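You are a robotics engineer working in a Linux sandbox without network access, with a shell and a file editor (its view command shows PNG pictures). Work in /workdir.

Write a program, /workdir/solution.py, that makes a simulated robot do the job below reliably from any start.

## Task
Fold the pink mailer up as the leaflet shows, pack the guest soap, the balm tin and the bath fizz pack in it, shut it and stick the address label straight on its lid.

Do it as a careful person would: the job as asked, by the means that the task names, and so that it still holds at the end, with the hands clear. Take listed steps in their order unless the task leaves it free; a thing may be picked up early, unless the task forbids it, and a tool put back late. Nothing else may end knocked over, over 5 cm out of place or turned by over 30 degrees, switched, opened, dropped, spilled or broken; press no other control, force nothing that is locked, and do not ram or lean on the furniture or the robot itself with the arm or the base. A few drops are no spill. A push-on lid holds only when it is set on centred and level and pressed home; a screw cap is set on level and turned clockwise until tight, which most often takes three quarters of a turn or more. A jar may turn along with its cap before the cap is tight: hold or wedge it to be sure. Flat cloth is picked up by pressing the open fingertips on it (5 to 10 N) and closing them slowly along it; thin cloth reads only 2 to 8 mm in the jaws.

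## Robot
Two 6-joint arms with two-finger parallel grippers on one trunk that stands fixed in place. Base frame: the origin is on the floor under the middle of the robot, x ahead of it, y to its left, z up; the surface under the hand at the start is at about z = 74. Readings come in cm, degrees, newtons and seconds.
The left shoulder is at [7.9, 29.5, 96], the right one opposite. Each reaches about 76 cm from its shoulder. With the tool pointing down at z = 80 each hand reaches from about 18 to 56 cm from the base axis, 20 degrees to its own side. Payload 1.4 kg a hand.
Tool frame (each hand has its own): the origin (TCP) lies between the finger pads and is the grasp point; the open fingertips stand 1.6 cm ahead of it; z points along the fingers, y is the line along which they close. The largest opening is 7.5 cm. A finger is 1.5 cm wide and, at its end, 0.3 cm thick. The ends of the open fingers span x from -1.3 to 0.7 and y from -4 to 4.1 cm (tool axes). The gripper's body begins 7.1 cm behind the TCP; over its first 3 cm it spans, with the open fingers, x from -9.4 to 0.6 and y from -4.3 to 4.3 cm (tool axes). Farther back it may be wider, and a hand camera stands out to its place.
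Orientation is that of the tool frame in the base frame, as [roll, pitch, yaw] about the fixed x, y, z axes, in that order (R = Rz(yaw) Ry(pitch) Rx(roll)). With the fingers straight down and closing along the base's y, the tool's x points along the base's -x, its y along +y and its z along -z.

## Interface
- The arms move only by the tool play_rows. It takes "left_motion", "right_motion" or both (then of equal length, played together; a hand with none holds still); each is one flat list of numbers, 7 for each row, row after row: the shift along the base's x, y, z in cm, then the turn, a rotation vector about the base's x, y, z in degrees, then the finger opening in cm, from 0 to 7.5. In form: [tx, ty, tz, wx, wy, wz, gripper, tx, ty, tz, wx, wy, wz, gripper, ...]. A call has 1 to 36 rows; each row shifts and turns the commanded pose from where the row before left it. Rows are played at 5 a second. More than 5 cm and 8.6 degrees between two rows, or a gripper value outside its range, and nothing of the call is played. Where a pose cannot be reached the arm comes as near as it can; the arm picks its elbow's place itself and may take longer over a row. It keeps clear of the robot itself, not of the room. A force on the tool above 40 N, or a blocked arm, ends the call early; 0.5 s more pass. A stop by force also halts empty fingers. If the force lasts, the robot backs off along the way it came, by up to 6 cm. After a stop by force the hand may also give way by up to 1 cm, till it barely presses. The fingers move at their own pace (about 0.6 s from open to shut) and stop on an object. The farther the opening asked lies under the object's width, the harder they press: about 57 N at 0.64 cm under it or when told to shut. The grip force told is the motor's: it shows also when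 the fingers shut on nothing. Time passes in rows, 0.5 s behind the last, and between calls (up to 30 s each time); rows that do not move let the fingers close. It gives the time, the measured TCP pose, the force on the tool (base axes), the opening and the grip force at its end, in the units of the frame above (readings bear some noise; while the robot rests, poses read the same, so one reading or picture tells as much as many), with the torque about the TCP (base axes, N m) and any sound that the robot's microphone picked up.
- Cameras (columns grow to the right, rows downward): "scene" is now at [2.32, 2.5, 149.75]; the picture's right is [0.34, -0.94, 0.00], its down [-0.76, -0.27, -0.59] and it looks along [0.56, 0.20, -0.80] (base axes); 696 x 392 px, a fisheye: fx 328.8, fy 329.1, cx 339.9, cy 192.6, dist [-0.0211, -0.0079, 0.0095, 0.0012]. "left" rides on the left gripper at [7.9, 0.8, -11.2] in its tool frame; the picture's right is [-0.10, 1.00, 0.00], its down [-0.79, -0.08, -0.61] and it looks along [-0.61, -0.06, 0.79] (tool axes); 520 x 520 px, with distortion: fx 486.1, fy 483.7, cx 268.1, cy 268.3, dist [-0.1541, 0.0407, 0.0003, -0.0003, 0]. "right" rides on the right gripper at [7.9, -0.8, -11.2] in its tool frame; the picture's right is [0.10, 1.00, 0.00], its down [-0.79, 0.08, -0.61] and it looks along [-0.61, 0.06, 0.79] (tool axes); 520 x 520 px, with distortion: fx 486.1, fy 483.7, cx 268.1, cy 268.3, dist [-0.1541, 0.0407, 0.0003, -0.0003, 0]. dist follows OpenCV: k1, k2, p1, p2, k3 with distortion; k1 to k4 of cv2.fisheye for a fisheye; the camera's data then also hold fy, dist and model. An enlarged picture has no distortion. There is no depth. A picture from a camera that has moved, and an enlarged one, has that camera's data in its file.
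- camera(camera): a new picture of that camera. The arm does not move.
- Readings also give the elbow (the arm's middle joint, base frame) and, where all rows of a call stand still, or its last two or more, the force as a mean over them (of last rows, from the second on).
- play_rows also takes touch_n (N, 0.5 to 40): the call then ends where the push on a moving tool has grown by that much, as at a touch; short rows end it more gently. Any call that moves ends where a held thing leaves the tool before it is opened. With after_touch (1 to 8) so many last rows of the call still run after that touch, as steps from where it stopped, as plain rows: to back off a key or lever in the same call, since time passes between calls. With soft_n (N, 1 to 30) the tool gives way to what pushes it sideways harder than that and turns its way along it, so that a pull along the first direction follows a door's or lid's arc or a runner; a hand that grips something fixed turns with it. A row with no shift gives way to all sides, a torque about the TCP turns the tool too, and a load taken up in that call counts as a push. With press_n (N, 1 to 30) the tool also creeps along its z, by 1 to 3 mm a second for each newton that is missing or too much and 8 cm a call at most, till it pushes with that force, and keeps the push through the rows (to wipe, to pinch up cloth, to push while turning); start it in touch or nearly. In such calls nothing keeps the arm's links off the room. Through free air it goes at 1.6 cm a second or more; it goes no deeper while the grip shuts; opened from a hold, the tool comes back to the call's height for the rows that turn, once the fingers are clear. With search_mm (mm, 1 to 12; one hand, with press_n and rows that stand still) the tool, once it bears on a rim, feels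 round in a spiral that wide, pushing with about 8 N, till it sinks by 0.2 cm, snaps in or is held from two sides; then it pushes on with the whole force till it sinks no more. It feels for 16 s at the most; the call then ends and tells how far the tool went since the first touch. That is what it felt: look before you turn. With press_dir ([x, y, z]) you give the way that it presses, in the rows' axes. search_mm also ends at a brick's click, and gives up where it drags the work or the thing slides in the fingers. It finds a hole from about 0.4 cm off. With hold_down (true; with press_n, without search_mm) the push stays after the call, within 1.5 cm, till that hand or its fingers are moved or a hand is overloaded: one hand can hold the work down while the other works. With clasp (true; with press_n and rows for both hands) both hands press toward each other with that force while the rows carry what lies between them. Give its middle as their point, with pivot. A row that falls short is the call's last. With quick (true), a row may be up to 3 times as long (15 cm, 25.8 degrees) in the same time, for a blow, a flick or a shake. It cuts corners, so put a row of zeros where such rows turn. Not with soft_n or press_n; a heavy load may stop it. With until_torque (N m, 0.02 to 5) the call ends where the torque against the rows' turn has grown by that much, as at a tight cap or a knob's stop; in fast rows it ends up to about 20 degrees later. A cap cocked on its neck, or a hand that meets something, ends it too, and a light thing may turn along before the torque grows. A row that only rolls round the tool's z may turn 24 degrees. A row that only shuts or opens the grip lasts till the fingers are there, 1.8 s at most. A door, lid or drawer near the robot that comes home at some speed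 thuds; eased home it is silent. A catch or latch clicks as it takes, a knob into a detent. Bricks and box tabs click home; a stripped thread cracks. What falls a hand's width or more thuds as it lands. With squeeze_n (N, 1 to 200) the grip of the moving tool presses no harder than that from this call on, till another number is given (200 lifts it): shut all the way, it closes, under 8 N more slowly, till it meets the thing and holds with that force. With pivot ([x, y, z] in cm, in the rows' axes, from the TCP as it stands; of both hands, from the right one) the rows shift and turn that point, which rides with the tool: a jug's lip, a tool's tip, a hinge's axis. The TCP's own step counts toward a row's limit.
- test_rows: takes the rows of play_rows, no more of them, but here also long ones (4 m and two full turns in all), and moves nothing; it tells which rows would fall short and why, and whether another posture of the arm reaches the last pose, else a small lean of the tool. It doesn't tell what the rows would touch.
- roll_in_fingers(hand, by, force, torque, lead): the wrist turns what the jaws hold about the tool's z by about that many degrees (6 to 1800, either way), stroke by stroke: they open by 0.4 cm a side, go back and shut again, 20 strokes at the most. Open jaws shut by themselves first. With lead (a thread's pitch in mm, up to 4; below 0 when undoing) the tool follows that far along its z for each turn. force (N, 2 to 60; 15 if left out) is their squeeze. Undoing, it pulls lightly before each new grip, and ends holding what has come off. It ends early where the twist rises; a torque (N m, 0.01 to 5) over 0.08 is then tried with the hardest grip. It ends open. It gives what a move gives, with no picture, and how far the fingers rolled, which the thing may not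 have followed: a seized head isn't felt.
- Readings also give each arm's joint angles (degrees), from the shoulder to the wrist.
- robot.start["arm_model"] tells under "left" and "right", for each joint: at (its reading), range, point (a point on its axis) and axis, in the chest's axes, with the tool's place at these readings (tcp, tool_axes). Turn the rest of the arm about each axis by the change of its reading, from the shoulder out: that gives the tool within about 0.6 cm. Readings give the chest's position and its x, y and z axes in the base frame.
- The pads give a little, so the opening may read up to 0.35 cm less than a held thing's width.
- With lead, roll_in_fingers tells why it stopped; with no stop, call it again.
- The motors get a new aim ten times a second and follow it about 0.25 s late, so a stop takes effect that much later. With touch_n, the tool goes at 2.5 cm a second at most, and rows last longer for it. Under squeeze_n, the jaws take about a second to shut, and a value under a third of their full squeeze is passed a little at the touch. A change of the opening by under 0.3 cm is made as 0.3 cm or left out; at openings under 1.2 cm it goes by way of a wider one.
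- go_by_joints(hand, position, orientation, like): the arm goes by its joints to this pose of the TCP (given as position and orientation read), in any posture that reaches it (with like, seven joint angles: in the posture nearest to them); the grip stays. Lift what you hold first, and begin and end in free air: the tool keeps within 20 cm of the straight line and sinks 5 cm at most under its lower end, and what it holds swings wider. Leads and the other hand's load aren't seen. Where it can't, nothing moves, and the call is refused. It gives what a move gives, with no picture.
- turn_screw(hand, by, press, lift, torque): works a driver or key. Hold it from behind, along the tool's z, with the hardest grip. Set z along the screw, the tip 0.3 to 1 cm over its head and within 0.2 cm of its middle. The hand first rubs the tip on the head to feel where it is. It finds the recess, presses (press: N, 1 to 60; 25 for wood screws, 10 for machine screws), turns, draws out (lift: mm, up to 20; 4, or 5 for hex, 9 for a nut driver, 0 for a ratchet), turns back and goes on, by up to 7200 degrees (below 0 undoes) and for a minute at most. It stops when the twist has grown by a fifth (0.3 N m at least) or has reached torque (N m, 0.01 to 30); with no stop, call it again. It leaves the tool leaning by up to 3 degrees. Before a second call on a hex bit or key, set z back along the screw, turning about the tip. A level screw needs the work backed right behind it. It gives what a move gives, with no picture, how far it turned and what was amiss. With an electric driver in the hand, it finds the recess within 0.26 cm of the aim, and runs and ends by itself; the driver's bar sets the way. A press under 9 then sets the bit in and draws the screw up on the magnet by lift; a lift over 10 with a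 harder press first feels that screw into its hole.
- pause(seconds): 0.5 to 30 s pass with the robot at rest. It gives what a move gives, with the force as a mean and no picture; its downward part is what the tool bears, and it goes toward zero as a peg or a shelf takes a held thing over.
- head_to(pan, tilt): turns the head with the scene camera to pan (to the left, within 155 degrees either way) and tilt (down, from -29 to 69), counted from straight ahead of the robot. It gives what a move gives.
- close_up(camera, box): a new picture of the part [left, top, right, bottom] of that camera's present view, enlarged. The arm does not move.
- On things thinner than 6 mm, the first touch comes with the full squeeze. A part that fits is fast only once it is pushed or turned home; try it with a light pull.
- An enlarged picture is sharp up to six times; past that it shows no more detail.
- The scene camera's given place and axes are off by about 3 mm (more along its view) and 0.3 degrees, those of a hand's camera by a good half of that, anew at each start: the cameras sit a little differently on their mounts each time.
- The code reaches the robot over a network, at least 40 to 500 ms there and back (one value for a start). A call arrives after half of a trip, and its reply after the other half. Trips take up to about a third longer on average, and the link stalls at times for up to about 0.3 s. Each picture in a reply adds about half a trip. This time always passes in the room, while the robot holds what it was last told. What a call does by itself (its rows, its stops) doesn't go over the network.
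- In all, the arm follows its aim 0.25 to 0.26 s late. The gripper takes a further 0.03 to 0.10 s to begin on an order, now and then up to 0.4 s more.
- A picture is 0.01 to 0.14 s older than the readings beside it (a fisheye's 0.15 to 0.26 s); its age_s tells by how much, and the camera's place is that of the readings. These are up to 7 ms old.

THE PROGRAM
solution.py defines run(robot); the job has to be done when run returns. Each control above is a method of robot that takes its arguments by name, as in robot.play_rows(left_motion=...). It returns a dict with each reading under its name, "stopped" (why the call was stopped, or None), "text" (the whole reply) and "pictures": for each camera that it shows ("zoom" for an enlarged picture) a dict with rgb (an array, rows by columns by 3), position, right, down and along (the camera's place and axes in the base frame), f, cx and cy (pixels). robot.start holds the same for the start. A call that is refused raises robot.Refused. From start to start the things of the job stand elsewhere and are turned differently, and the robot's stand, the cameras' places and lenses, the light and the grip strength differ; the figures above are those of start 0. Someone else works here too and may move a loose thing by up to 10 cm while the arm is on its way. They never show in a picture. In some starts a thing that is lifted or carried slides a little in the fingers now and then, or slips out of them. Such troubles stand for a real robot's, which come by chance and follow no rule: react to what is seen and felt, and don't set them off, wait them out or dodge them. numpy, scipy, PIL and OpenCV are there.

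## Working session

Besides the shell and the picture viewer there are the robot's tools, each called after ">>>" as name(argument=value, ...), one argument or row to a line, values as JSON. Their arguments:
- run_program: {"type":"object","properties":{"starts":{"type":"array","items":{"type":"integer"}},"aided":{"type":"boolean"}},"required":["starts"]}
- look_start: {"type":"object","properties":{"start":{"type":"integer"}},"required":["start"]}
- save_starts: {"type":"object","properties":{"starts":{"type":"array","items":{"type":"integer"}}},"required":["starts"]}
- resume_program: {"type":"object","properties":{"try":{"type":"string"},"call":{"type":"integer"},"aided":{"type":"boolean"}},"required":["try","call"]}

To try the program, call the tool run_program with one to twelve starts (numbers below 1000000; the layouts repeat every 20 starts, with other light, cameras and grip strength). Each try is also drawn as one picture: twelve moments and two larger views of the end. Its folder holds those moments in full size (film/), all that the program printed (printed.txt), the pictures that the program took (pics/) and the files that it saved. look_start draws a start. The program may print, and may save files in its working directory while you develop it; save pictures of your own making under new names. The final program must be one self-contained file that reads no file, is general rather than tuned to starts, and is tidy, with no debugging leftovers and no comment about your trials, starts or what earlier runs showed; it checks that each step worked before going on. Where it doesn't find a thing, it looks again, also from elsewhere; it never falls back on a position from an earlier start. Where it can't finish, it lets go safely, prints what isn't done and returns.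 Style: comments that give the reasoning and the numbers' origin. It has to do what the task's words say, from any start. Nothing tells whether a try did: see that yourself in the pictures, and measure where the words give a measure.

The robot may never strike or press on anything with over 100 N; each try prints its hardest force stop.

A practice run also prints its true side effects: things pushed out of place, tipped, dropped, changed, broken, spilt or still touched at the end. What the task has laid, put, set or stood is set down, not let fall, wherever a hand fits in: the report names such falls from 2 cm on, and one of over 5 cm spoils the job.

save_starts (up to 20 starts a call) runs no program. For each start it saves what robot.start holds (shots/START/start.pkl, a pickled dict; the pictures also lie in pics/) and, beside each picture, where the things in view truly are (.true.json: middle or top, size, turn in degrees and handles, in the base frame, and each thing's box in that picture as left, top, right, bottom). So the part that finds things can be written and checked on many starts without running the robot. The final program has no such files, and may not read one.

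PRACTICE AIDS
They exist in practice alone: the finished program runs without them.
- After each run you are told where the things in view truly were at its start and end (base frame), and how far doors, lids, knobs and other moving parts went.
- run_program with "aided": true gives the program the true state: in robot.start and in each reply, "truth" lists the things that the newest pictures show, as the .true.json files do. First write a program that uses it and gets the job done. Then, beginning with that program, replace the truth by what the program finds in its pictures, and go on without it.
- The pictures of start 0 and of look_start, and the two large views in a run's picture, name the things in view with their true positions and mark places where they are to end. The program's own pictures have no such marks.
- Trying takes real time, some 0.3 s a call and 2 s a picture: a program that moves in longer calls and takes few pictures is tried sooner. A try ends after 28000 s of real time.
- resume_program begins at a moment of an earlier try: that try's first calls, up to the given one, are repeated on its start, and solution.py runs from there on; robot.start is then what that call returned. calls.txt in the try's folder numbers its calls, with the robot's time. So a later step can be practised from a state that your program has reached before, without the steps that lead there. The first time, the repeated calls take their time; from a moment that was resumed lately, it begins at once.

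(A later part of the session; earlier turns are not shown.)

```bash
cd /workdir && cat dev/c_see.py dev/d_watch.py
```

```text
def pinkness(rgb):
    return (rgb[..., 0] + rgb[..., 2] - 2 * rgb[..., 1]) / (rgb.sum(-1) + 30)


def flat_mask(scale, size, turn=0.0):
    """The flat blank seen from above: rows run along x, columns along y, the base's middle in the centre."""
    mask = np.zeros((size, size), np.uint8)
    for panel in PANELS.values():
        pts = np.array(panel[3]) @ rot(Z, turn)[:2, :2].T
        cv2.fillPoly(mask, [np.round(16 * (pts[:, ::-1] * scale + size // 2)).astype(np.int32)], 1, shift=4)
    return mask


def flat_outline():
    scale, size = 40, 2400
    mask = flat_mask(scale, size)
    c = max(cv2.findContours(mask, cv2.RETR_EXTERNAL, cv2.CHAIN_APPROX_NONE)[0], key=len)[:, 0, ::-1].astype(float)
    t = np.roll(c, -5, 0) - np.roll(c, 5, 0)
    n = (np.c_[t[:, 1], -t[:, 0]] / (np.linalg.norm(t, axis=1)[:, None] + 1e-9))[::12]
    c = c[::12]
    free = mask[tuple((c + 0.6 * scale * n).astype(int).T)] == 0
    return np.c_[(c[free] - size // 2) / scale, np.full(free.sum(), CARD)], np.c_[n[free], np.zeros(free.sum())]


OUTLINE, OUTWARD = flat_outline()


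def nudge(x):
    return pose(from_rotvec(x[3:6]), x[:3])


def level(x, y, z, yaw):
    return pose(rot(Z, yaw), (x, y, z))


def apart(A, B):
    """How far two places differ: cm of shift, with three degrees of turn counted as one."""
    return np.linalg.norm(between(A, B) / (1, 1, 1, 3, 3, 3))


def within(frame, place, length, width):
    return bool((abs(apply(inv(frame), place[:3, 3])[:2]) < (length, width)).all())


def yaw_of(T):
    return np.degrees(np.arctan2(T[1, 0], T[0, 0]))


def search_blank(view, table):
    scale, size = 2, 121
    x, y = np.meshgrid(np.arange(-20, 100, 1 / scale), np.arange(-70, 70, 1 / scale), indexing="ij")
    rgb = cv2.GaussianBlur(view.from_above(x, y, table), (0, 0), 0.8)
    p = pinkness(rgb)
    lit = rgb.mean(-1) > 90
    wood = np.percentile(p[lit & (x > 20) & (x < 65) & (abs(y) < 45)], 35)
    seen = ((p > wood + 0.05) & lit).astype(np.float32) - ((p < wood + 0.03) & lit)
    best = (-1,)
    for yaw in range(-180, 180, 3):
        mask = flat_mask(scale, size, yaw)
        template = 1.5 * mask.astype(np.float32) - 0.5 * cv2.dilate(mask, np.ones((9, 9))).astype(np.float32)
        _, score, _, (col, row) = cv2.minMaxLoc(cv2.matchTemplate(seen, template, cv2.TM_CCORR))
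        at = row + size // 2, col + size // 2
        best = max(best, (score / abs(template).sum(), x[at], y[at], table, yaw))
    return level(*best[1:]) if best[0] > 0.35 else None


class Sighting:
    """The flat blank's outline matched in one picture; blank is its pose in the camera's frame."""

    def __init__(self, view, blank, reaches):
        self.view, self.blank = view, blank
        rgb = view.rgb
        pink = cv2.GaussianBlur(rgb[..., 0] + rgb[..., 2] - 2 * rgb[..., 1], (0, 0), 1.2)
        box = np.ones((9, 9))
        dark = (rgb.mean(-1) < 0.5 * np.percentile(rgb.mean(-1), 80)).astype(np.uint8)
        hidden = cv2.dilate(cv2.morphologyEx(dark, cv2.MORPH_OPEN, box), box).astype(np.float32)
        x = np.zeros(6)
        for reach in reaches:
            p, along, out = (view.pixels(apply(self.blank, OUTLINE + 0.05 * d)) for d in (0, np.cross(Z, OUTWARD), OUTWARD))
            n = (along - p)[:, ::-1] * (-1, 1)
            n *= (np.sign(((out - p) * n).sum(1)) / (np.linalg.norm(n, axis=1) + 1e-9))[:, None]
            steps = np.linspace(-reach, reach, max(41, 2 * reach + 1))
            line = p[:, None] + steps[:, None] * n[:, None]
            if reach > 5:
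                edge = -np.gradient(view.sample(line, pink), steps, axis=1)
            else:
                slope = np.gradient(view.sample(line), steps, axis=1)
                edge = np.linalg.norm(slope, axis=-1) * (slope[..., 2] < 0)
            clear = view.inside(line, 4) & (view.sample(line, hidden) < 0.1)
            edge *= clear
            k = edge.argmax(1)
            visible = clear[:, len(steps) // 2]
            ok = (edge.max(1) > 3) & view.inside(p) & (k > 0) & (k < len(steps) - 1)
            self.points, self.normals, self.found = OUTLINE[ok], n[ok], line[ok, k[ok]]
            fit = least_squares(lambda x: np.r_[self.misfit(blank @ nudge(x)), x / (2, 2, 2, 4, 4, 4)], x, loss="cauchy", f_scale=reach / 6)
            x, self.blank = fit.x, blank @ nudge(fit.x)
        hits = (abs(self.misfit(self.blank)) < 1.5).sum()
        self.good = hits > 70 and hits > 0.7 * visible.sum()
        self.information = fit.jac.T @ fit.jac
        around = view.pixels(apply(self.blank, OUTLINE + 1.5 * OUTWARD))
        self.wood = np.median(view.sample(around[None])[0, ok], axis=0) if ok.any() else None

    def misfit(self, blank):
        return ((self.view.pixels(apply(blank, self.points)) - self.found) * self.normals).sum(1)


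def cut_edges(name):
    """The sides of a panel that are no creases, as strips of the card's thickness, and the ways they face."""
    corners = np.array([(u, v, 0) for u, v in PANELS[name][3]], float)
    creases = [((*pivot, 0), axis) for other, (parent, pivot, axis, _) in PANELS.items() if parent and name in (other, parent)]
    strips, facing = [], []
    for a, b in zip(corners, np.roll(corners, -1, 0)):
        if not any(abs(np.cross(np.array([a, b]) - pivot, axis)).max() < 0.25 for pivot, axis in creases):
            out = unit(np.cross(b - a, Z))
            strips.append(np.array([a, b, b, a]) + np.outer((1, 1, -1, -1), CARD / 2 * Z))
            facing.append(out * np.sign(out @ (a - corners.mean(0))))
    return corners, np.reshape(strips, (-1, 4, 3)), np.reshape(facing, (-1, 3))


SHAPES = {name: cut_edges(name) for name in PANELS}


def fill(image, px, value):
    cv2.fillPoly(image, [np.round(16 * np.clip(px, -1e4, 1e4)).astype(np.int32)], value, shift=4)


def shadow(view, bodies):
    """The pixels that convex bodies cover."""
    mask = np.zeros(view.rgb.shape[:2], np.uint8)
    for body in bodies:
        fill(mask, cv2.convexHull(view.project(body).astype(np.float32)), 1)
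    return mask


def climb(score, x, steps, rounds=4):
    """The nearest summit of a score, sought along one number after the other with ever shorter steps."""
    x, best = np.array(x, float), score(x)
    for scale in 0.5 ** np.arange(rounds):
        before = -np.inf
        while best > before:
            before = best
            for step in scale * np.r_[np.diag(steps), -np.diag(steps)]:
                while (trial := score(x + step)) > best:
                    x, best = x + step, trial
    return x, best


class Likeness:
    """How well a drawing of the mailer matches a picture. Its faces are pink; its cut edges show the flutes as a fine, hard pattern."""

    def __init__(self, view, wood, hiding):
        self.view = view.halved()
        grey, square = np.log(cv2.GaussianBlur(view.rgb[..., 1], (0, 0), 0.7) + 15), np.ones((7, 7))
        rough = cv2.morphologyEx(grey, cv2.MORPH_CLOSE, square) - cv2.morphologyEx(grey, cv2.MORPH_OPEN, square)
        free = 1 - cv2.dilate(shadow(self.view, hiding), square)
        pink = np.clip((pinkness(self.view.rgb) - pinkness(wood) - 0.05) / 0.03, -1, 1).astype(np.float32)
        closed = cv2.morphologyEx(pink, cv2.MORPH_CLOSE, square[:5, :5])
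        self.face = pink * free
        self.edge = cv2.GaussianBlur(np.clip(halved(rough) / 0.2 - 0.4, 0, 3) + closed - pink - 1, (0, 0), 0.7) * free

    def drawing(self, box, angles):
        """1 on faces and 2 on cut edges; the higher panels cover the lower."""
        image = np.zeros(self.face.shape, np.uint8)
        poses, seen = panel_poses(angles), inv(self.view.T) @ box
        for name in sorted(PANELS, key=lambda name: apply(poses[name], SHAPES[name][0])[:, 2].mean()):
            (corners, strips, facing), T = SHAPES[name], seen @ poses[name]
            fill(image, self.view.pixels(apply(T, corners)), 1)
            for strip in self.view.pixels(apply(T, strips[facing @ unit(inv(T)[:3, 3]) > 0.55])):
                fill(image, strip, 2)
        return image

    def score(self, box, angles):
        image = self.drawing(box, angles)
        return self.face[image == 1].sum() + self.edge[image == 2].sum()

    def share(self, box, angles):
        seen = self.face[self.drawing(box, angles) == 1]
        return (seen > 0).sum() / max(1, np.count_nonzero(seen))

    def placed(self, box, angles):
        """The best match anywhere in the picture; one that lies far from the expected place must be clearly better."""
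        found = [box]
        for turn in range(-40, 41, 8):
            turned = box @ pose(rot(Z, turn))
            overlap = cv2.matchTemplate(np.pad(self.face, 90), (self.drawing(turned, angles) > 0).astype(np.float32), cv2.TM_CCORR)
            turned[:3, 3] = self.view.on_level(self.view.project(box[:3, 3]) + cv2.minMaxLoc(overlap)[3] - 90, box[2, 3])
            found.append(turned)
        return max(found, key=lambda place: self.score(place, angles) - 150 * min(8, apart(place, box)))

    def fit(self, box, angles, loose):
        """The mailer's place and the angles of the loose panels."""
        def state(x):
            return box @ level(x[0], x[1], 0, x[2]), angles | dict(zip(loose, x[3:]))

        def score(x):
            return self.score(*state(x)) - 0.5 * abs(x[3:] - expected).sum()

        expected = np.array([angles[name] for name in loose])
        box, x = self.placed(box, angles), np.r_[0., 0, 0, expected]
        for _ in range(2):
            for k, name in enumerate(loose, 3):
                x = max([x] + [np.r_[x[:k], angle, x[k + 1:]] for angle in range(-60 * ("front ear" in name), 121, 2)], key=score)
            x, _ = climb(score, x, [0.4, 0.4, 2] + [4] * len(loose))
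        return state(x)


LABEL = "address label"
GIFTS = {"guest soap": (4.0, 6.2, 2.2), "bath fizz pack": (7.8, 3.8, 2.4), "balm tin": (4.7, 4.7, 2.1)}
BODIES = {name: block((-a / 2, a / 2), (-b / 2, b / 2), (0, c)) for name, (a, b, c) in (GIFTS | {LABEL: (9, 6, 0)}).items()}
BODIES["balm tin"] = drum((0, 0, 0), (0, 0, 2.1), 2.35, 24)
COLOURED = BODIES | {"balm tin": drum((0, 0, 1.2), (0, 0, 2.1), 2.35, 24)}
FEEDER = block((-1.8, 9.7), (-6, 6), (-7.5, 0))
BOARD = block((-11.5, 11.5), (-6, 6), (0, 0.8))


def colours(rgb, wood):
    """Masks of the colours that matter. Red and blue are taken against green, and all against the table's wood, which cancels the light's cast."""
    ratio = np.log((cv2.GaussianBlur(rgb, (0, 0), 1) + 8) / (wood + 8))
    red, blue, light = ratio[..., 0] - ratio[..., 1], ratio[..., 2] - ratio[..., 1], ratio.mean(-1)
    grey = (blue - red > 0.11) & (blue > 0.04) & (blue < 0.33) & (abs(red + 0.09) < 0.11)
    paper = light > np.maximum(-0.25, cv2.dilate(light, np.ones((len(light) // 4,) * 2)) - 0.3)
    return {"guest soap": (blue > 0.29) & (red > 0.03),
            "bath fizz pack": (red < -0.25) & (blue < 0.25) & (light > -1.6),
            "balm tin": (blue < -0.27) & (red < 0.2),
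            LABEL: grey & paper,
            "dark": (blue > 0) & (light < -0.4) | grey & ~paper,
            "clutter": (grey | (blue < -0.25)) & (light > -0.6) | (blue > 0.33) & (red < 0)}


def candidates(view, wood, name, z):
    """Middles of the patches, seen from above at height z, that have a thing's colour and about its size; the likeliest first."""
    x, y = np.meshgrid(np.arange(15, 75, 0.25), np.arange(-65, 65, 0.25), indexing="ij")
    masks = colours(view.from_above(x, y, z), wood)
    mask = masks[name].astype(np.uint8)
    mask = cv2.morphologyEx(cv2.morphologyEx(mask, cv2.MORPH_OPEN, np.ones((3, 3))), cv2.MORPH_CLOSE, np.ones((15, 15)))
    _, _, stats, middles = cv2.connectedComponentsWithStats(mask)
    misfit = abs(np.log(stats[:, cv2.CC_STAT_AREA] / 16 / np.ptp(BODIES[name][:, :2], axis=0).prod()))
    if name == LABEL:
        misfit += 1 - 3 * cv2.blur(masks["dark"].astype(np.float32), (60, 60))[tuple(middles[:, ::-1].astype(int).T)].clip(0, 0.4)
    return [level(15 + middles[k, 1] / 4, -65 + middles[k, 0] / 4, z, 0) for k in np.argsort(misfit)[:6] if misfit[k] < 1.1]


def match_thing(view, wood, name, guess, turns=(0,), rise=0.0, hiding=()):
    """The place near guess where a thing's outline covers most of its colour, and that colour's share in it, less what spills over.
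    White is part of the wrappers, so it counts a little for them. rise is the step in height: 0 where that is known."""
    masks, free = colours(view.rgb, wood), 1 - shadow(view, hiding)
    worth = np.select([masks[name], masks[LABEL]], [1, 0.3], -1).astype(np.float32)
    worth = cv2.morphologyEx(worth, cv2.MORPH_CLOSE, np.ones((9, 9))) * free

    def place(x):
        return guess @ level(x[0], x[1], x[2] * rise, x[3])

    def covered(body, x, image):
        return image[shadow(view, [apply(place(x), body)]) > 0]

    def score(x):
        return covered(COLOURED[name], x, worth).sum() - 30 * abs(x[:3]).sum()

    x = max((climb(score, np.r_[0., 0, 0, turn], (0.5, 0.5, 1, 8), 5) for turn in turns), key=lambda found: found[1])[0]
    if name == LABEL and len(turns) > 1:
        x = max(x, x + (0, 0, 0, 180), key=lambda x: covered(FEEDER, x, masks["dark"]).sum())
    inside, around = COLOURED[name], COLOURED[name] * (1.4, 1.4, 1)
    spill = covered(around, x, masks[name]).sum() - covered(inside, x, masks[name]).sum()
    return place(x), (covered(inside, x, masks[name] * free).sum() - 1.5 * spill) / (covered(inside, x, free).sum() + 100)


class Watch(Rig):
    """Keeps track of the mailer (box, angles), of the things to handle (places) and of all that is in the way (things)."""

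    def hiding(self):
        return [part for arm in self.arm.values() for part in arm.parts]

    def look(self, *loose):
        """Find the mailer anew, with the angles of the loose panels. Gives how far it is from where it was expected."""
        expected = self.box
        for radius in (21, 21, 40, 21):
            likeness = Likeness(self.zoom(apply(self.box, (4, 0, 3)), radius), self.wood["scene"], self.hiding())
            before, (self.box, angles) = self.box, likeness.fit(self.box, self.angles, loose)
            if radius < 30 and apart(before, self.box) < 6 and likeness.share(self.box, angles) > 0.6:
                self.angles = angles
                return apart(expected, self.box)
        raise Failed("the mailer is not to be seen")

    def approach(self, hand, *path):
        """Bring a hand near the mailer. Unless the other one holds it, someone may have moved it meanwhile."""
        self.go(hand, TRAVEL, *path, rest=0)
        if self.arm[OTHER[hand]].goal[2, 3] > self.table + 20 and self.look() > 1.5:
            raise Failed("the mailer has been moved")

    def support(self, name, place):
        """The height of what a thing lies on at that place."""
        if name == LABEL:
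            return self.table + 7.5
        if self.board is None or within(self.board, place, 11.5, 6):
            return self.table + 0.8
        return self.table + CARD * within(self.box, place, 5.6, 8.8)

    def note(self, name, place):
        self.places[name] = place
        self.things["feeder" if name == LABEL else name] = apply(place, FEEDER if name == LABEL else BODIES[name])
        return place

    def find(self, name):
        """Look for a thing where it was last, then all over the table, then with the head turned."""
        def guesses():
            if name in self.places:
                yield self.places[name]
            high = 0.7 * BODIES[name][:, 2].max()
            for pan, tilt in ((0, 58), (25, 52), (-25, 52), (0, 67), (0, 58)):
                for guess in candidates(self.overview(pan, tilt), self.wood["scene"], name, self.table + (7.5 if name == LABEL else 0.8) + high):
                    yield guess

        for guess in guesses():
            view = self.zoom(guess[:3, 3], 9)
            guess = level(*guess[:2, 3], self.support(name, guess), yaw_of(guess))
            place, share = match_thing(view, self.wood["scene"], name, guess, (0, 60, 120), hiding=self.hiding())
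            if share > (0.65 if name == LABEL else 0.35):
                return self.note(name, place)
        raise Failed(f"the {name} is not to be seen")

    def confirm(self, camera, name, expected):
        """Where a camera sees a thing near its expected place. What the hand's own camera sees is free of the arm's errors."""
        if camera == "scene":
            place, share = match_thing(self.zoom(expected[:3, 3], 9), self.wood[camera], name, expected, hiding=self.hiding())
        else:
            place, share = match_thing(self.hand_view(camera), self.wood[camera], name, expected, rise=0.3, hiding=self.arm[camera].parts[:4])
        if share < 0.35 or np.linalg.norm((place - expected)[:3, 3]) > 3:
            raise Failed(f"the {name} is not where it was")
        return pose(expected[:3, :3], place[:3, 3]) if name == "balm tin" else place

    def survey(self):
        """Find the gifts, the label, and strip by strip the near edge of whatever stands at the back of the table."""
        x, y = np.meshgrid(np.arange(40, 85, 0.5), np.arange(-42, 58, 0.5), indexing="ij")
        soap, fizz, tin, _ = (self.find(name)[:3, 3] for name in BODIES)
        self.board = level(*np.median([soap, fizz, tin], axis=0)[:2], self.table, np.degrees(np.arctan2(*(soap - fizz)[1::-1])))
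        self.things["board"] = apply(self.board, BOARD)
        view = self.zoom((55, 0, self.table), 58)
        known = cv2.dilate(shadow(view, self.things.values()), np.ones((17, 17)))
        clutter = (colours(view.rgb, self.wood["scene"])["clutter"] > known).astype(np.uint8)
        clutter = cv2.morphologyEx(view.from_above(x, y, self.table, clutter), cv2.MORPH_OPEN, np.ones((3, 3)))
        for k in range(0, x.shape[1], 8):
            if (rows := np.flatnonzero(clutter[:, k:k + 8].any(1))).size:
                self.things[f"clutter {k}"] = np.array([(x[rows[0], 0] + back, y[0, k] + left, self.table + up)
                                                        for back, up in ((0, 0), (0, 2), (3, 7), (16, 27), (20, 0)) for left in (0, 4)])
```

```bash
cd /workdir && cat dev/d_move.py
```

```text
TIP = np.array([0, 0, 1.6])
OPEN = 7.5
STIFFNESS = np.radians([80, 80, 80, 10, 10, 10])


class Push:
    def __init__(self, force=(0, 0, 0), point=TIP):
        self.force, self.point = np.r_[force, np.subtract(point, TIP)], point


class Pace:
    def __init__(self, speed, swing=False):
        self.speed, self.swing = speed, swing


TRAVEL, CARRY, BRISK, STEADY, SLOW = Pace(22, swing=True), Pace(15, swing=True), Pace(12), Pace(6), Pace(3)


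class Failed(Exception):
    pass


def tool(p, R, point=TIP):
    """The TCP pose that puts a point of the tool at p."""
    return pose(R, np.asarray(p, float) - R @ point)


def rows_needed(hand, a, b, speed):
    """At 5 rows a second, for fingertips that go at that speed (cm/s); no joint turns by more than 7 degrees a row."""
    way = np.linalg.norm(apply(fk(hand, b), TIP) - apply(fk(hand, a), TIP))
    return int(np.ceil(max(way / speed * 5, abs(b - a).max() / min(7, speed * 1.2)) - 1e-6))


def straight(hand, start, end, count):
    """Joint angles that take the fingertips along a straight line."""
    a, b = (fk(hand, q) @ pose(p=TIP) for q in (start, end))
    line = np.linspace(start, end, count + 1)[1:]
    for k in range(count - 1):
        q, margin = ik(hand, blend(a, b, (k + 1) / count) @ pose(p=-TIP))
        if margin > 0 and abs(q - line[k]).max() < 45:
            line[k] = q
    return line


def slack(q, way):
    """How far the joints stand off their readings: shoulder and wrist sag with their level reach, and the unloaded joints have play."""
    upper, fore, hand = np.cos(np.radians([90 - q[1], q[1] + q[2] - 90 - FORE_BEND, q[1] + q[2] + q[3] - 90]))
    return np.array([0, 0.33 * upper + 0.2 * fore, 0, 1.4 * hand, 0, 0]) - way * (0.13, 0.1, 0, 0, 0.15, 0.13)


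class Arm:
    spring, carried = np.zeros(6), ()

    def __init__(self, hand, reply):
        self.hand = hand
        self.sent = read_pose(hand, reply)
        self.q = ik(hand, self.sent)[0]
        self.grip = OPEN
        self.offset, self.stand, self.mount = np.zeros(6), np.eye(4), np.eye(4)
        self.way = np.zeros(6)
        self.friction = np.array([0.35, 1.5, 1.0, 1.0, 0.9, 0.65])
        self.bias = np.array([0, -0.3, 0.1, -0.2, 0, 0])
        self.push = Push().force
        self.note(reply)

    def note(self, reply):
        self.read = read_pose(self.hand, reply)
        self.q_read = ik(self.hand, self.read)[0]
        self.width, self.joints = reply[self.hand + "_width"], list(reply[self.hand + "_joint angles"])

    def motors(self, q):
        """The readings at which the real arm puts its tool where the ideal one does at q."""
        q = ik(self.hand, inv(self.stand) @ fk(self.hand, q))[0]
        return q - self.offset - slack(q, self.way)

    @property
    def goal(self):
        return fk(self.hand, self.q)

    @property
    def now(self):
        return self.stand @ fk(self.hand, self.q_read + self.offset + slack(self.q_read, self.way))

    @property
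    def parts(self):
        return arm_parts(self.hand, ik(self.hand, self.now)[0], self.width)

    @property
    def aimed_parts(self):
        """The arm as it is commanded: the robot checks that against itself, though a push keeps the real arm short of it."""
        return arm_parts(self.hand, self.q - self.offset + self.yielding(self.q, self.push), self.grip)

    def load(self):
        """The force that the fingertip exerts, from how far the joints lag behind their aim."""
        lag = ik(self.hand, self.sent)[0] - self.q_read - self.bias - self.friction * self.way
        J = jacobian(self.hand, self.q_read, TIP + self.push[3:])[:3].T
        return np.linalg.lstsq(J / (STIFFNESS * self.friction)[:, None], lag / self.friction, rcond=None)[0]

    def yielding(self, q, push):
        """By how many degrees the joints give way under a push."""
        return jacobian(self.hand, q, TIP + push[3:])[:3].T @ push[:3] / STIFFNESS

    def command(self, q, push):
        spring = self.yielding(q, push)
        turn = spring - self.spring if np.allclose(q, self.q) else q - self.q
        self.way = 0.5 * self.way if push[2] < -6 and np.allclose(turn, 0) else np.clip(self.way + turn / 0.15, -1, 1)
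        self.q, self.push, self.spring = q, push, spring
        aimed = np.clip(self.motors(q) + self.bias + self.friction * self.way + spring, LOW + 0.3, HIGH - 0.3)
        return fk(self.hand, aimed)


class Rig:
    def __init__(self, robot):
        self.robot = robot
        self.arm = {hand: Arm(hand, robot.start) for hand in HANDS}
        self.table = 74.0
        self.scene_mount = np.eye(4)
        self.clicks, self.rolled = 0, ()
        self.box = self.board = self.head = self.holder = None
        self.angles, self.things, self.places, self.wood = dict.fromkeys(PANELS, 0.0), {}, {}, {}

    def call(self, name, **arguments):
        reply = getattr(self.robot, name)(**arguments)
        self.clicks += sum(line.count("click") for line in reply["text"].splitlines() if line.startswith("heard"))
        if "left_position" in reply:
            for arm in self.arm.values():
                arm.note(reply)
        return reply

    def sampled(self, hand, path, speed, swing):
        """Joint angles, opening and push, one for each row, along a path. Its items are poses, openings, pushes
        and paces; those in one tuple are reached together."""
        arm = self.arm[hand]
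        q, grip, push, out = arm.q, arm.grip, arm.push, []
        for item in path:
            end, width, force, n = q, grip, push, 0
            for goal in item if isinstance(item, tuple) else [item]:
                if isinstance(goal, Pace):
                    speed, swing = goal.speed, goal.swing
                elif isinstance(goal, Push):
                    force = goal.force
                    n = max(n, 1, np.linalg.norm((force - push)[:3]) / 6)
                elif np.isscalar(goal):
                    width, n = goal, max(n, 1)
                else:
                    end, margin = ik(hand, goal)
                    if margin < 0:
                        raise Failed(f"the {hand} hand cannot reach {goal[:3, 3].round(1)} {end.round()}")
            if swing and end is not q:
                corners = self.route(hand, q, end, max(grip, width))
                line = np.concatenate([np.linspace(a, b, rows_needed(hand, a, b, speed) + 1)[1:] for a, b in zip(corners, corners[1:])])
            else:
                line = straight(hand, q, end, max(int(np.ceil(n)), rows_needed(hand, q, end, speed)))
            for k, step in enumerate(line):
                t = (k + 1) / len(line)
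                out.append((step, grip + t * (width - grip), push + t * (force - push)))
            q, grip, push = end, width, force
        return out

    def obstacles(self, hand):
        other = self.arm[OTHER[hand]]
        card = list(panel_bodies(self.box, self.angles).values()) if self.box is not None else []
        return [TRUNK, block((0, 99), (-99, 99), (60, self.table)), *card, *self.things.values(), *arm_parts(other.hand, other.q, other.grip)]

    def route(self, hand, start, end, width):
        """Corners of a way through free air, in joint angles: the direct one, or ever wider detours till one is clear."""
        fences, rng = Fences(self.obstacles(hand)), np.random.default_rng(0)

        def room(q):
            return fences.gaps(arm_parts(hand, q, width) + [apply(fk(hand, q), body) for body in self.arm[hand].carried])

        needed, best = np.minimum(2, np.minimum(room(start), room(end))) - 0.3, (-np.inf, None)
        for spread in np.r_[0, np.linspace(2, 14, 150)]:
            corners = [start, end]
            for t in sorted(rng.random(2)) if spread else ():
                via, margin = ik(hand, pose(p=spread * (rng.normal(size=3) * 0.6 + 0.5 * Z)) @ fk(hand, start + t * (end - start)))
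                corners[-1:] = [via, end] if margin > 2 else [end]
            worst = np.inf
            for q in rng.permutation(np.concatenate([np.linspace(a, b, rows_needed(hand, a, b, 9) + 2) for a, b in zip(corners, corners[1:])])):
                worst = min(worst, (room(q) - needed).min())
                if worst < best[0]:
                    break
            else:
                best = worst, corners
                if worst >= 0:
                    break
        if best[0] < 0: print('   route', hand, round(spread, 1), round(best[0], 1))  #dev
        return best[1]

    def move(self, paths, speed=6.0, swing=False, rest=1, **options):
        """Play paths ({hand: poses and openings}) together; speed is that of the fingertips in cm/s."""
        steps = {hand: self.sampled(hand, path, speed, swing) for hand, path in paths.items()}
        rows = []
        for k in range(max(map(len, steps.values())) + rest):
            rows.append({})
            for hand, step in steps.items():
                arm = self.arm[hand]
                q, arm.grip, push = step[min(k, len(step) - 1)]
                rows[-1][hand] = arm.command(q, push), arm.grip * (arm.grip >= 1.2)
            self.dev_check({hand: (0, T) for hand, (T, _) in rows[-1].items()})  #dev
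        self.play(rows, **options)

    def short_steps(self, rows):
        """The rows, with others put between them where a step is over the limit of 5 cm or 8.6 degrees."""
        before, out = {hand: arm.sent for hand, arm in self.arm.items()}, []
        for row in rows:
            parts = 1 + int(max((np.linalg.norm(between(before[hand], T).reshape(2, 3), axis=1) / (4.9, 8.5)).max() for hand, (T, _) in row.items()))
            out += [{hand: (blend(before[hand], T, (n + 1) / parts), width) for hand, (T, width) in row.items()} for n in range(parts)]
            before = {hand: T for hand, (T, _) in row.items()}
        return out

    def play(self, rows, **options):
        """Send rows ({hand: (commanded pose, opening)}). A call that ends early leaves the commanded poses unknown, so they are set anew."""
        while rows:
            rows = self.short_steps(rows)
            count = -(-len(rows) // -(-len(rows) // 36))
            motions = {hand + "_motion": [] for hand in rows[0]}
            for row in rows[:count]:
                for hand, (T, width) in row.items():
                    motions[hand + "_motion"] += [*between(self.arm[hand].sent, T).tolist(), float(width)]
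                    self.arm[hand].sent = T
            reply = self.call("play_rows", **motions, **options)
            short = re.search(r"\(row (\d+): ([^;]*); short by ([\d.]+) cm", reply["text"])
            gave = re.search(r"stopped in row (\d+).*the held thing left", reply["text"])
            if short and not reply["stopped"] and "meet" not in short[2] and float(short[3]) < 0.3:
                count = int(short[1])
                for hand, (T, _) in rows[count - 1].items():
                    self.command_anew(hand, T)
            elif reply["stopped"] or "out of reach" in reply["text"]:
                wanted = {hand: (arm.sent, arm.grip) for hand, arm in self.arm.items()}
                for hand, arm in self.arm.items():
                    self.command_anew(hand, arm.read)
                if not gave or any(len(arm.carried) for arm in self.arm.values()):
                    for arm in self.arm.values():
                        arm.q, arm.way, arm.push = ik(arm.hand, arm.now)[0], np.zeros(6), Push().force
                    raise Failed("a move ended early: " + str(reply["stopped"] or short and short[2]))
                # A flap that gives way between the jaws is taken for a dropped thing: carry on from that row.
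                count = min(count, int(gave[1]))
                self.play([wanted | rows[count - 1]])
            rows = rows[count:]

    def command_anew(self, hand, T):
        arm = self.arm[hand]
        arm.sent = T
        try:
            self.call("go_by_joints", hand=hand, position=T[:3, 3].tolist(), like=arm.joints,
                      orientation=Rot.from_matrix(T[:3, :3]).as_euler("xyz", degrees=True).tolist())
        except self.robot.Refused:
            arm.sent = arm.read

    def go(self, hand, *path, **how):
        self.move({hand: path}, **how)

    def zoom(self, middle, radius):
        """An enlarged scene picture of a ball of that radius."""
        spokes = np.array([self.scene.T[:3, k] * s for k in (0, 1) for s in (1, -1)])
        px = self.scene.project(np.asarray(middle) + radius * spokes)
        size = np.array(self.scene.rgb.shape[1::-1])
        box = np.r_[np.clip(px.min(0), 0, size - 20), np.clip(px.max(0), 20, size)]
        view = View(self.call("close_up", camera="scene", box=[int(b) for b in box])["pictures"]["zoom"])
        view.T = view.T @ self.scene_mount
        return view

    def overview(self, pan=0, tilt=58):
        if self.head != (pan, tilt):
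            self.head = pan, tilt
            self.call("head_to", pan=pan, tilt=tilt)
            self.call("pause", seconds=0.5)
        self.scene = View(self.call("camera", camera="scene")["pictures"]["scene"])
        self.scene.T = self.scene.T @ self.scene_mount
        return self.scene

    def hand_view(self, hand):
        arm = self.arm[hand]
        view = View(self.call("camera", camera=hand)["pictures"][hand])
        view.on_tool = inv(arm.read) @ view.T
        view.T = arm.now @ view.on_tool @ arm.mount
        return view

    def park(self, *hands):
        places = {hand: pose(aim(SIDE[hand] * 40, 0), (25, SIDE[hand] * 46, 98)) for hand in hands}
        paths = {hand: [T] for hand, T in places.items() if not np.allclose(T, self.arm[hand].goal)}
        if paths:
            self.move(paths, speed=20, swing=True)

    def calibrate(self):
        self.park(*HANDS)
        for pan, tilt in ((0, 58), (15, 50), (-15, 50), (0, 66)):
            blank = search_blank(self.overview(pan, tilt), self.table)
            if blank is not None:
                break
        else:
            raise Failed("the mailer was not found")
        view = self.zoom(apply(blank, (6, 0, 0)), 24)
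        above = Sighting(view, inv(view.T) @ blank, (25, 12, 6, 4, 3))
        self.wood, sights = {"scene": above.wood}, []
        for hand, arm in self.arm.items():
            s, lags = SIDE[hand], []
            middle = apply(blank, (3, 0, 0))
            bearing = np.degrees(np.arctan2(middle[1] - 30 * s, middle[0] - 6))
            for turn, tilt, roll, distance in ((0, 20, 85, 32), (-50, 35, 100, 26), (-30, 12, 20, 31), (0, 5, -10, 26), (40, 30, -110, 31), (-40, 30, -50, 27)):
                R = aim(bearing + s * turn, tilt, s * roll)
                T = tool(middle, R, np.array([7.9, 0, -11.2]) + distance * np.array([-0.61, 0, 0.79]))
                T[2, 3] = max(T[2, 3], self.table + 11)
                T[0, 3] = max(T[0, 3], 33)
                while ik(hand, T)[1] < 6 and ik(hand, T)[0][2] < 70:
                    T[:3, 3] -= rot(Z, bearing) @ X
                if ik(hand, T)[1] < 3:
                    continue
                self.go(hand, T, speed=20, swing=True, rest=3)
                view = self.hand_view(hand)
                sight = Sighting(view, inv(view.T) @ blank, (60, 40, 25, 15, 8, 5, 4))
                lags.append((arm.way, ik(hand, arm.sent)[0] - arm.q_read))
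                print(hand, sight.good, len(sight.points), arm.q.round())  #dev
                if sight.good:
                    sights.append((arm, arm.q_read, arm.way, view.on_tool, sight))
                    blank = self.adjust(blank, above, sights)
                    self.wood[hand] = sight.wood
            way, lag = np.array(lags).transpose(1, 2, 0)
            for j in range(6):
                A = np.r_[np.c_[np.ones(way.shape[1]), way[j]], np.eye(2)]
                arm.bias[j], arm.friction[j] = np.linalg.lstsq(A, np.r_[lag[j], arm.bias[j], arm.friction[j]], rcond=None)[0]
            self.park(hand)
        self.box = blank
        self.overview()
        self.calibrated = self.look() < 1.5 and all(sum(sight[0] is arm for sight in sights) >= 3 for arm in self.arm.values())

    def adjust(self, blank, above, sights):
        def weights(sight):
            return np.linalg.cholesky(np.linalg.inv(np.linalg.inv(sight.information) + np.diag(np.repeat((0.04, 0.08), 3) ** 2))).T

        def offset(A, B):
            D = inv(A) @ B
            return np.r_[D[:3, 3], rotvec(D[:3, :3])]

        def adopt(x):
            for arm, y in zip(self.arm.values(), x[10:].reshape(2, -1)):
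                shoulder = pose(p=(6, 30 * SIDE[arm.hand], 96))
                arm.offset, arm.mount, arm.stand = y[:6], nudge(y[6:12]), shoulder @ nudge(np.r_[y[12:], 0]) @ inv(shoulder)
            self.table, self.scene_mount = 74 + x[2], nudge(x[4:10])
            return level(blank[0, 3] + x[0], blank[1, 3] + x[1], self.table, yaw_of(blank) + x[3])

        def misfit(x):
            place = adopt(x)
            cameras = [above.view.T @ self.scene_mount]
            cameras += [arm.stand @ fk(arm.hand, q + arm.offset + slack(q, way)) @ on_tool @ arm.mount for arm, q, way, on_tool, _ in sights]
            errors = np.concatenate([W @ offset(sight.blank, inv(camera) @ place) for camera, (sight, W) in zip(cameras, weighted)])
            return np.r_[x / spread, errors / (1 + (errors / 3) ** 2) ** 0.25]

        per_arm = [0.6, 0.35, 0.2, 1.7, 1.6, 2.2] + [0.17, 0.17, 0.25] + [0.13] * 3 + [0.43] * 3 + [0.7] * 2
        spread = np.array([3, 3, 0.1, 5] + [0.25, 0.25, 0.4] + [0.25] * 3 + 2 * per_arm)
        weighted = [(sight, weights(sight)) for sight in [above] + [sight[-1] for sight in sights]]
        fit = least_squares(misfit, 0 * spread, x_scale=spread, ftol=1e-4)
        self.dev_fit = fit.x, fit.fun[44:].std()  #dev
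        return adopt(fit.x)
```

```bash
cd /workdir && sed -n 1,260p dev/e_job.py
```

```text
PAD = np.array([-0.5, 0, 0.3])
CREASE = 1.35
BERTHS = {"guest soap": (2.6, -2.2, 0.9, 44), "bath fizz pack": (0.5, 3.6, 0.7, 34), "balm tin": (-1.7, -2.2, 0, 28)}
LABEL_SPOT = pose(p=(0, -1.8, 5.4))


def cosd(deg):
    return np.cos(np.radians(deg))


def sind(deg):
    return np.sin(np.radians(deg))


def jaws(camera, lean=0, roll=0):
    """Tool axes: from fingers straight down with the camera toward that heading, the hand leans to the camera's side
    (the pads keep their planes) and rolls to the left of it (one fingertip rises over the other)."""
    return rot(Z, camera) @ rot(X, -roll) @ rot(Y, lean) @ np.diag([1., -1, -1])


def fingertip(R, toward, width):
    """The lowest corner of the fingertip that lies toward a direction, on its pad."""
    return np.array([-np.clip(4 * R[2, 0], -0.6, 0.6), np.sign(R[:, 1] @ toward) * width / 2, 1.6])


def side_panels(hand):
    return hand + " outer", hand + " top", hand + " inner"


def raised(T, by):
    return pose(p=by * Z) @ T


class Steps(Watch):
    def expect(self, condition, complaint):
        if not condition:
            raise Failed(complaint)

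    def at(self, p, R, point=TIP):
        return self.box @ tool(p, R, point)

    def land(self, hand, T, width, push):
        """Set the fingertips down at T. The last 6 mm are made by the push alone, so that it comes out right wherever they touch."""
        rise = jacobian(hand, ik(hand, T)[0], TIP + push.force[3:])[2]
        hover = Push(0.006 / (rise @ np.radians(rise / STIFFNESS)) * Z, TIP + push.force[3:])
        self.approach(hand, (raised(T, 7), width))
        self.go(hand, BRISK, (raised(T, 0.7), hover), SLOW, T, width, Push(), push)

    def hold(self, hand, u, v, R, force, against=0):
        point, self.holder = fingertip(R, X, 0), hand
        self.land(hand, self.at((u, v, CARD), R, point), 0, Push(self.box[:3, :3] @ (-against, 0, -force), point))

    def grasp(self, hand, what, thinnest, thickest, rest=3, **how):
        self.go(hand, 0, rest=rest, **how)
        self.expect(thinnest <= self.arm[hand].width <= thickest, f"the {what} is not in the fingers")

    def let_go(self, hand, *path):
        """Take the push off where the hand really is, so that it does not flick the card, and leave."""
        now = self.arm[hand].now
        self.go(hand, (raised(now, 0.3), Push()), BRISK, raised(now, 2), *path)

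    def follow(self, hand, path, stride=1.5, limit=5.0):
        """Push along a path of (pose, opening, push). The wrist yields by about 1 cm for each newton, so the hand goes
        by strides from where it has really got to, and adds force while it lags. Gives the index that it has reached."""
        arm = self.arm[hand]
        spots = np.array([apply(T, push.point) for T, _, push in path])
        run = np.r_[0, np.cumsum(np.linalg.norm(np.diff(spots, axis=0), axis=1))]
        reached, aimed, extra, last = 0, 0, 0.0, len(path) - 1
        for _ in range(5 + int(1.6 * run[-1] / stride)):
            T, width, push = path[aimed]
            along = unit(push.force[:3])
            self.go(hand, (T, width, Push(push.force[:3] + extra * along, push.point)), speed=8, rest=0)
            tip = apply(arm.now, push.point)
            reached = np.linalg.norm(spots - tip, axis=1).argmin()
            lag = (spots[aimed] - tip) @ along
            if aimed == last and (lag < 0.4 or extra > 2):
                return last
            extra = np.clip((extra if lag > 0.2 else min(extra, extra / 2)) + lag, -0.8 * np.linalg.norm(push.force[:3]), limit)
            aimed = max(aimed, min(last, np.searchsorted(run, run[reached] + stride)))
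        return reached

    def drag(self, goal, spots, heading):
        """Both hands press on the flat blank and slide it toward goal. It clings to the table as much as to the fingertips,
        so it follows only 60% of their way; after 8 cm they would leave their panels."""
        starts = apply(self.box, [(*spot, CARD) for spot in spots])
        whole = np.linalg.norm(apply(goal @ inv(self.box), starts) - starts, axis=1).max()
        goal, paths = blend(self.box, goal, 1 / np.ceil(whole / 8)), {}
        for hand, start, end in zip(HANDS, starts, apply(goal @ inv(self.box), starts)):
            R, way = jaws(SIDE[hand] * heading, np.interp(start[0], (25, 55), (15, 40))), (end - start) / 0.6
            point = fingertip(R, X, 0)
            self.land(hand, tool(start - 0.2 * way, R, point), 2, Push(-7 * Z, point))
            paths[hand] = [Pace(max(2, np.linalg.norm(way) / 2)), Push(3.3 * unit(way) - 7 * Z, point), tool(start + 0.8 * way, R, point)]
        self.move(paths, rest=2)
        self.box = goal
        self.move({hand: [(raised(arm.now, 0.3), Push()), BRISK, raised(arm.now, 7)] for hand, arm in self.arm.items()}, rest=0)
        self.park(*HANDS)
        self.look()

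    def flick(self, hand, spot, out, R, turns):
        """Crease a flat flap: a fingertip on the table is drawn against the cut edge and takes it up by friction.
        turns gives the angles to reach; its last panel bears the spot."""
        point, panel = fingertip(R, out, 4.2), list(turns)[-1]

        def step(share):
            F = panel_poses({name: share * angle for name, angle in turns.items()})[panel]
            return self.at(apply(F, (*spot, -CARD / 2) - 0.2 * out), R, point), Push((self.box @ F)[:3, :3] @ (share * Z - 5 * out), point)

        T, push = step(0)
        wide = fingertip(R, out, 6.6)
        self.land(hand, self.at((*spot, 0) + out, R, wide), 6.6, Push(-4.5 * Z, wide))
        self.go(hand, (T, 4.2, Push(push.force[:3] - 4.5 * Z, point)), 4.2, rest=0)
        self.go(hand, Pace(4), push, *map(step, np.linspace(0.12, 1, 8)), rest=2)
        self.go(hand, STEADY, (raised(step(0.85)[0], 1.5), Push()), rest=0)

    def sweep(self, hand, hinge, out, span, attitude, start, end):
        """Fold a raised flap right over: the outer finger's pad raises it by its edge, then the fingertip presses it down.
        For each angle of the flap, attitude gives the tool's axes, the opening and how far the fingertip reaches past the edge."""
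        def spoke(angle):
            return out * cosd(angle) + Z * sind(angle)

        def step(angle):
            R, width, overlap = attitude(angle)
            point, length, slope = fingertip(R, out, width), 5.35, 90 - np.degrees(np.arcsin(abs(R[2, 1])))
            square = max(angle, min(80, slope + 10))
            tip = length * spoke(angle) - overlap * spoke(max(angle, slope)) + CARD * angle / 180 * Z
            lever = np.interp(angle, (slope - 10, slope + 10), (length, 3.75)) * cosd(square - angle)
            return self.at(hinge + tip, R, point), width, Push(self.box[:3, :3] @ spoke(square + 90) * CREASE * span / lever, point)

        self.follow(hand, [step(angle) for angle in np.arange(start, end + 1, 2.0)])

    def fold_back_ear(self, hand):
        s, other, ear = SIDE[hand], OTHER[hand], hand + " back ear"
        R = jaws(180, 4, -8 * s)
        point = fingertip(R, s * Y, 2.6)
        self.hold(other, 2.8, -7 * s, jaws(-90 * s, 36), 20)
        if self.angles[ear] < 20:
            self.flick(hand, (8, s * 13.8), s * Y, R, {ear: 70})
        self.go(hand, TRAVEL, (self.at((8, s * 14.7, 7.3), R, point), 2.6), STEADY, self.at((8, s * 14.7, 0.8), R, point), rest=0)
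        self.sweep(hand, (8.0, s * 8.48, 0), s * Y, 4.85, lambda angle: (R, 2.6, np.interp(angle, (20, 45, 90), (1.3, 2.2, 1.6))), 22, 170)
        self.let_go(hand, raised(self.arm[hand].goal, 8))
        self.angles[ear] = 92
        self.let_go(other, self.at((1.5, -9 * s, 9), jaws(-100 * s, 25)))
        self.park(*HANDS)
        self.look(ear)

    def stroke(self, hand, place, stay=False):
        """The hand takes its upright back ear and turns the back wall up with it, as far as the hand can lean."""
        start, wall, ear, arm = self.box, self.angles["back"], hand + " back ear", self.arm[hand]

        def ear_pose(box, angle):
            return box @ panel_poses({"back": angle, ear: 90})[ear]

        def grasp(lean):
            return self.at(apply(ear_pose(np.eye(4), wall), (min(8.7, 7.4 + wall / 25), 12.4 * SIDE[hand], 0)), jaws(180, lean), PAD)

        def carried(angle, height, share=1):
            short = pose(p=21 * min(0, cosd(36) - cosd(angle)) * X) @ place
            return raised(ear_pose(blend(start, short, min(1, share)), angle) @ grip, height)

        lean = max(-12, wall - 48) if stay else -12
        while ik(hand, grasp(lean))[1] < 5 and lean < 15:
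            lean += 2
        self.approach(hand, (raised(grasp(lean + 12), 4.5), 3.5))
        self.go(hand, STEADY, raised(grasp(lean + 8), 2), grasp(lean), rest=2)
        self.grasp(hand, ear, 0.1, 0.6)
        grip = inv(ear_pose(start, wall)) @ arm.now
        top = min(wall + 50 - lean, 86)
        self.go(hand, STEADY, *(carried(angle, 1.0, (angle - wall) / 40) for angle in np.linspace(wall + 5, top, 6)))
        if stay:
            self.box, self.angles["back"], self.holder = place, 87, hand
            self.go(hand, STEADY, raised(ear_pose(place, 90) @ grip, 0.5), (ear_pose(place, 93) @ grip, Push(-12 * Z, PAD)), (ear_pose(place, 87) @ grip, Push(-8 * Z, PAD)))
        else:
            self.angles["back"] = rest = 0.54 * top - 9
            self.go(hand, STEADY, *(carried(angle, 0.5) for angle in np.linspace(top, rest, 4)))
            self.box = arm.goal @ inv(ear_pose(pose(p=0.5 * Z), rest) @ grip)
            self.go(hand, 3.5, raised(arm.goal, 3))
        self.look("back")

    def lower_back(self, hand):
        """Ease the back wall to its rest before its ear is let go: if it springs back, the lid's swing tips the mailer over."""
        held = inv(self.box) @ self.arm[hand].now
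        way = (self.box @ pose(p=-turn / 15 * X) @ about((5.65, 0, 0), Y, turn) @ held for turn in range(9, 46, 9))
        self.go(hand, (self.box @ held, Push()), STEADY, *(T for T in way if ik(hand, T)[1] > 2))
        self.box = self.box @ pose(p=-3 * X)
        self.angles["back"] = 42

    def fold_front(self, hand):
        s, other = SIDE[hand], OTHER[hand]
        leaning, hinge = jaws(-120 * s, 40, 15 * s), np.array([-5.65, 3.7 * s, 0])

        def attitude(angle):
            lean, roll, width, overlap = (np.interp(angle, (20, 50, 95, 135), marks) for marks in
                                          ((14, 14, 24, 34), (29, 29, 22, 22), (5, 5, 3.5, 2), (1.3, 2.2, 2.2, 1.6)))
            return jaws(87 * s, lean, roll * s), width, overlap

        def on_lid(change):
            lid = panel_poses({"back": self.angles["back"] + change})["lid"]
            return self.at(apply(lid, (14.5, -2 * s, CARD / 2)), leaning, fingertip(leaning, X, 0))

        def under(u, z):
            R, width, _ = attitude(0)
            return self.at((u, hinge[1], z), R, fingertip(R, -X, width)), width

        way = self.at((-11, 15 * s, 9), jaws(90 * s, 25, 8 * s)), under(-11.5, 6), STEADY, under(-11.5, 3)
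        if self.angles["front"] < 18:
            self.approach(other, (raised(on_lid(20), 5), 0))
            self.go(other, BRISK, on_lid(10), SLOW, on_lid(-13))
            self.go(hand, TRAVEL, *way, under(-9.4, 0.8))
            self.go(other, SLOW, on_lid(5), rest=0)
            self.hold(other, 2.2, -0.3 * s, leaning, 24, 2.5)
        else:
            self.hold(other, 2.2, -0.3 * s, leaning, 24, 2.5)
            self.go(hand, TRAVEL, *way, under(-11.5, 1.2))
        self.sweep(hand, hinge, -X, 17.2, attitude, max(22, self.angles["front"] - 15), 140)
        arm = self.arm[hand]
        for rest in (2, 2, 4, 18):
            self.go(hand, (arm.now, Push(self.box[:3, :3] @ (9, 0, -17), TIP + arm.push[3:])), rest=rest)
        self.let_go(hand, raised(self.arm[hand].goal, 7))
        self.angles.update({"front": 85, "left front ear": -14, "right front ear": -14})
        self.park(hand)
        self.let_go(other, raised(self.arm[other].now, 9))
        self.park(other)
        self.look("front", "left front ear", "right front ear", "back")

    def fold_front_ear(self, hand):
        s, other = SIDE[hand], OTHER[hand]
        hinge, first, last = np.array([-5.65, s * 8.48, 1.8]), pose(jaws(110 * s, 32, -8 * s)), pose(jaws(100 * s, 45, -6 * s))

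        def step(angle):
            spoke, across = np.array([sind(angle), s * cosd(angle), 0]), np.array([cosd(angle), -s * sind(angle), 0])
            R, radius = blend(first, last, np.clip(angle / 160, 0, 1))[:3, :3], np.interp(angle, (40, 110), (4.1, 3.4))
            force = np.interp(angle, (-25, 10), (0.1, 1)) * CREASE * 4.85 / radius
            return self.at(hinge + radius * spoke - 0.7 * across, R), 0, Push(self.box[:3, :3] @ across * force)

        self.hold(other, -3.6, -4.3 * s, jaws(-100 * s, 30, -2 * s), 22)
        ahead = self.at((-11.3, 12.4 * s, 1.8), first[:3, :3])
        self.go(hand, TRAVEL, (raised(ahead, 6), 0), STEADY, ahead, rest=0)
        self.follow(hand, [step(angle) for angle in np.arange(-25, 177, 3.0)], stride=2.5, limit=2)
        self.angles.update({hand + " front ear": 92, "front": 76})
        self.go(hand, (step(165)[0], Push()), *(step(angle)[0] for angle in (140, 110, 70)), BRISK, raised(step(70)[0], 7))
        self.let_go(other, raised(self.arm[other].now, 9))
        self.park(*HANDS)
        self.look("front", hand + " front ear")

    def stand_front(self, hand):
        s = SIDE[hand]
        R = jaws(110 * s, 40)
        self.go(hand, TRAVEL, (self.at((-9.8, 5 * s, 9), R), 0), BRISK, self.at((-9.8, 2.5 * s, 4.2), R), STEADY,
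                (self.at((-6.2, 2.5 * s, 4.2), R), Push(4.5 * self.box[:3, 0])), 0, 0, (self.at((-8, 2.5 * s, 4.5), R), Push()), BRISK, self.at((-8, 11 * s, 10), R))
        self.angles["front"] = 85

    def hold_wall(self, hand, u=0, z=2.8, lean=38):
        T = self.at((float(u), SIDE[hand] * 8.48, float(z)), jaws(180, float(lean)), PAD)
        self.approach(hand, (raised(T, 6), 3.4))
        self.go(hand, BRISK, T)
        self.grasp(hand, "side wall", 0.5, 1.3)
        self.holder = hand
        self.go(hand, Push(-12 * Z, PAD))
```

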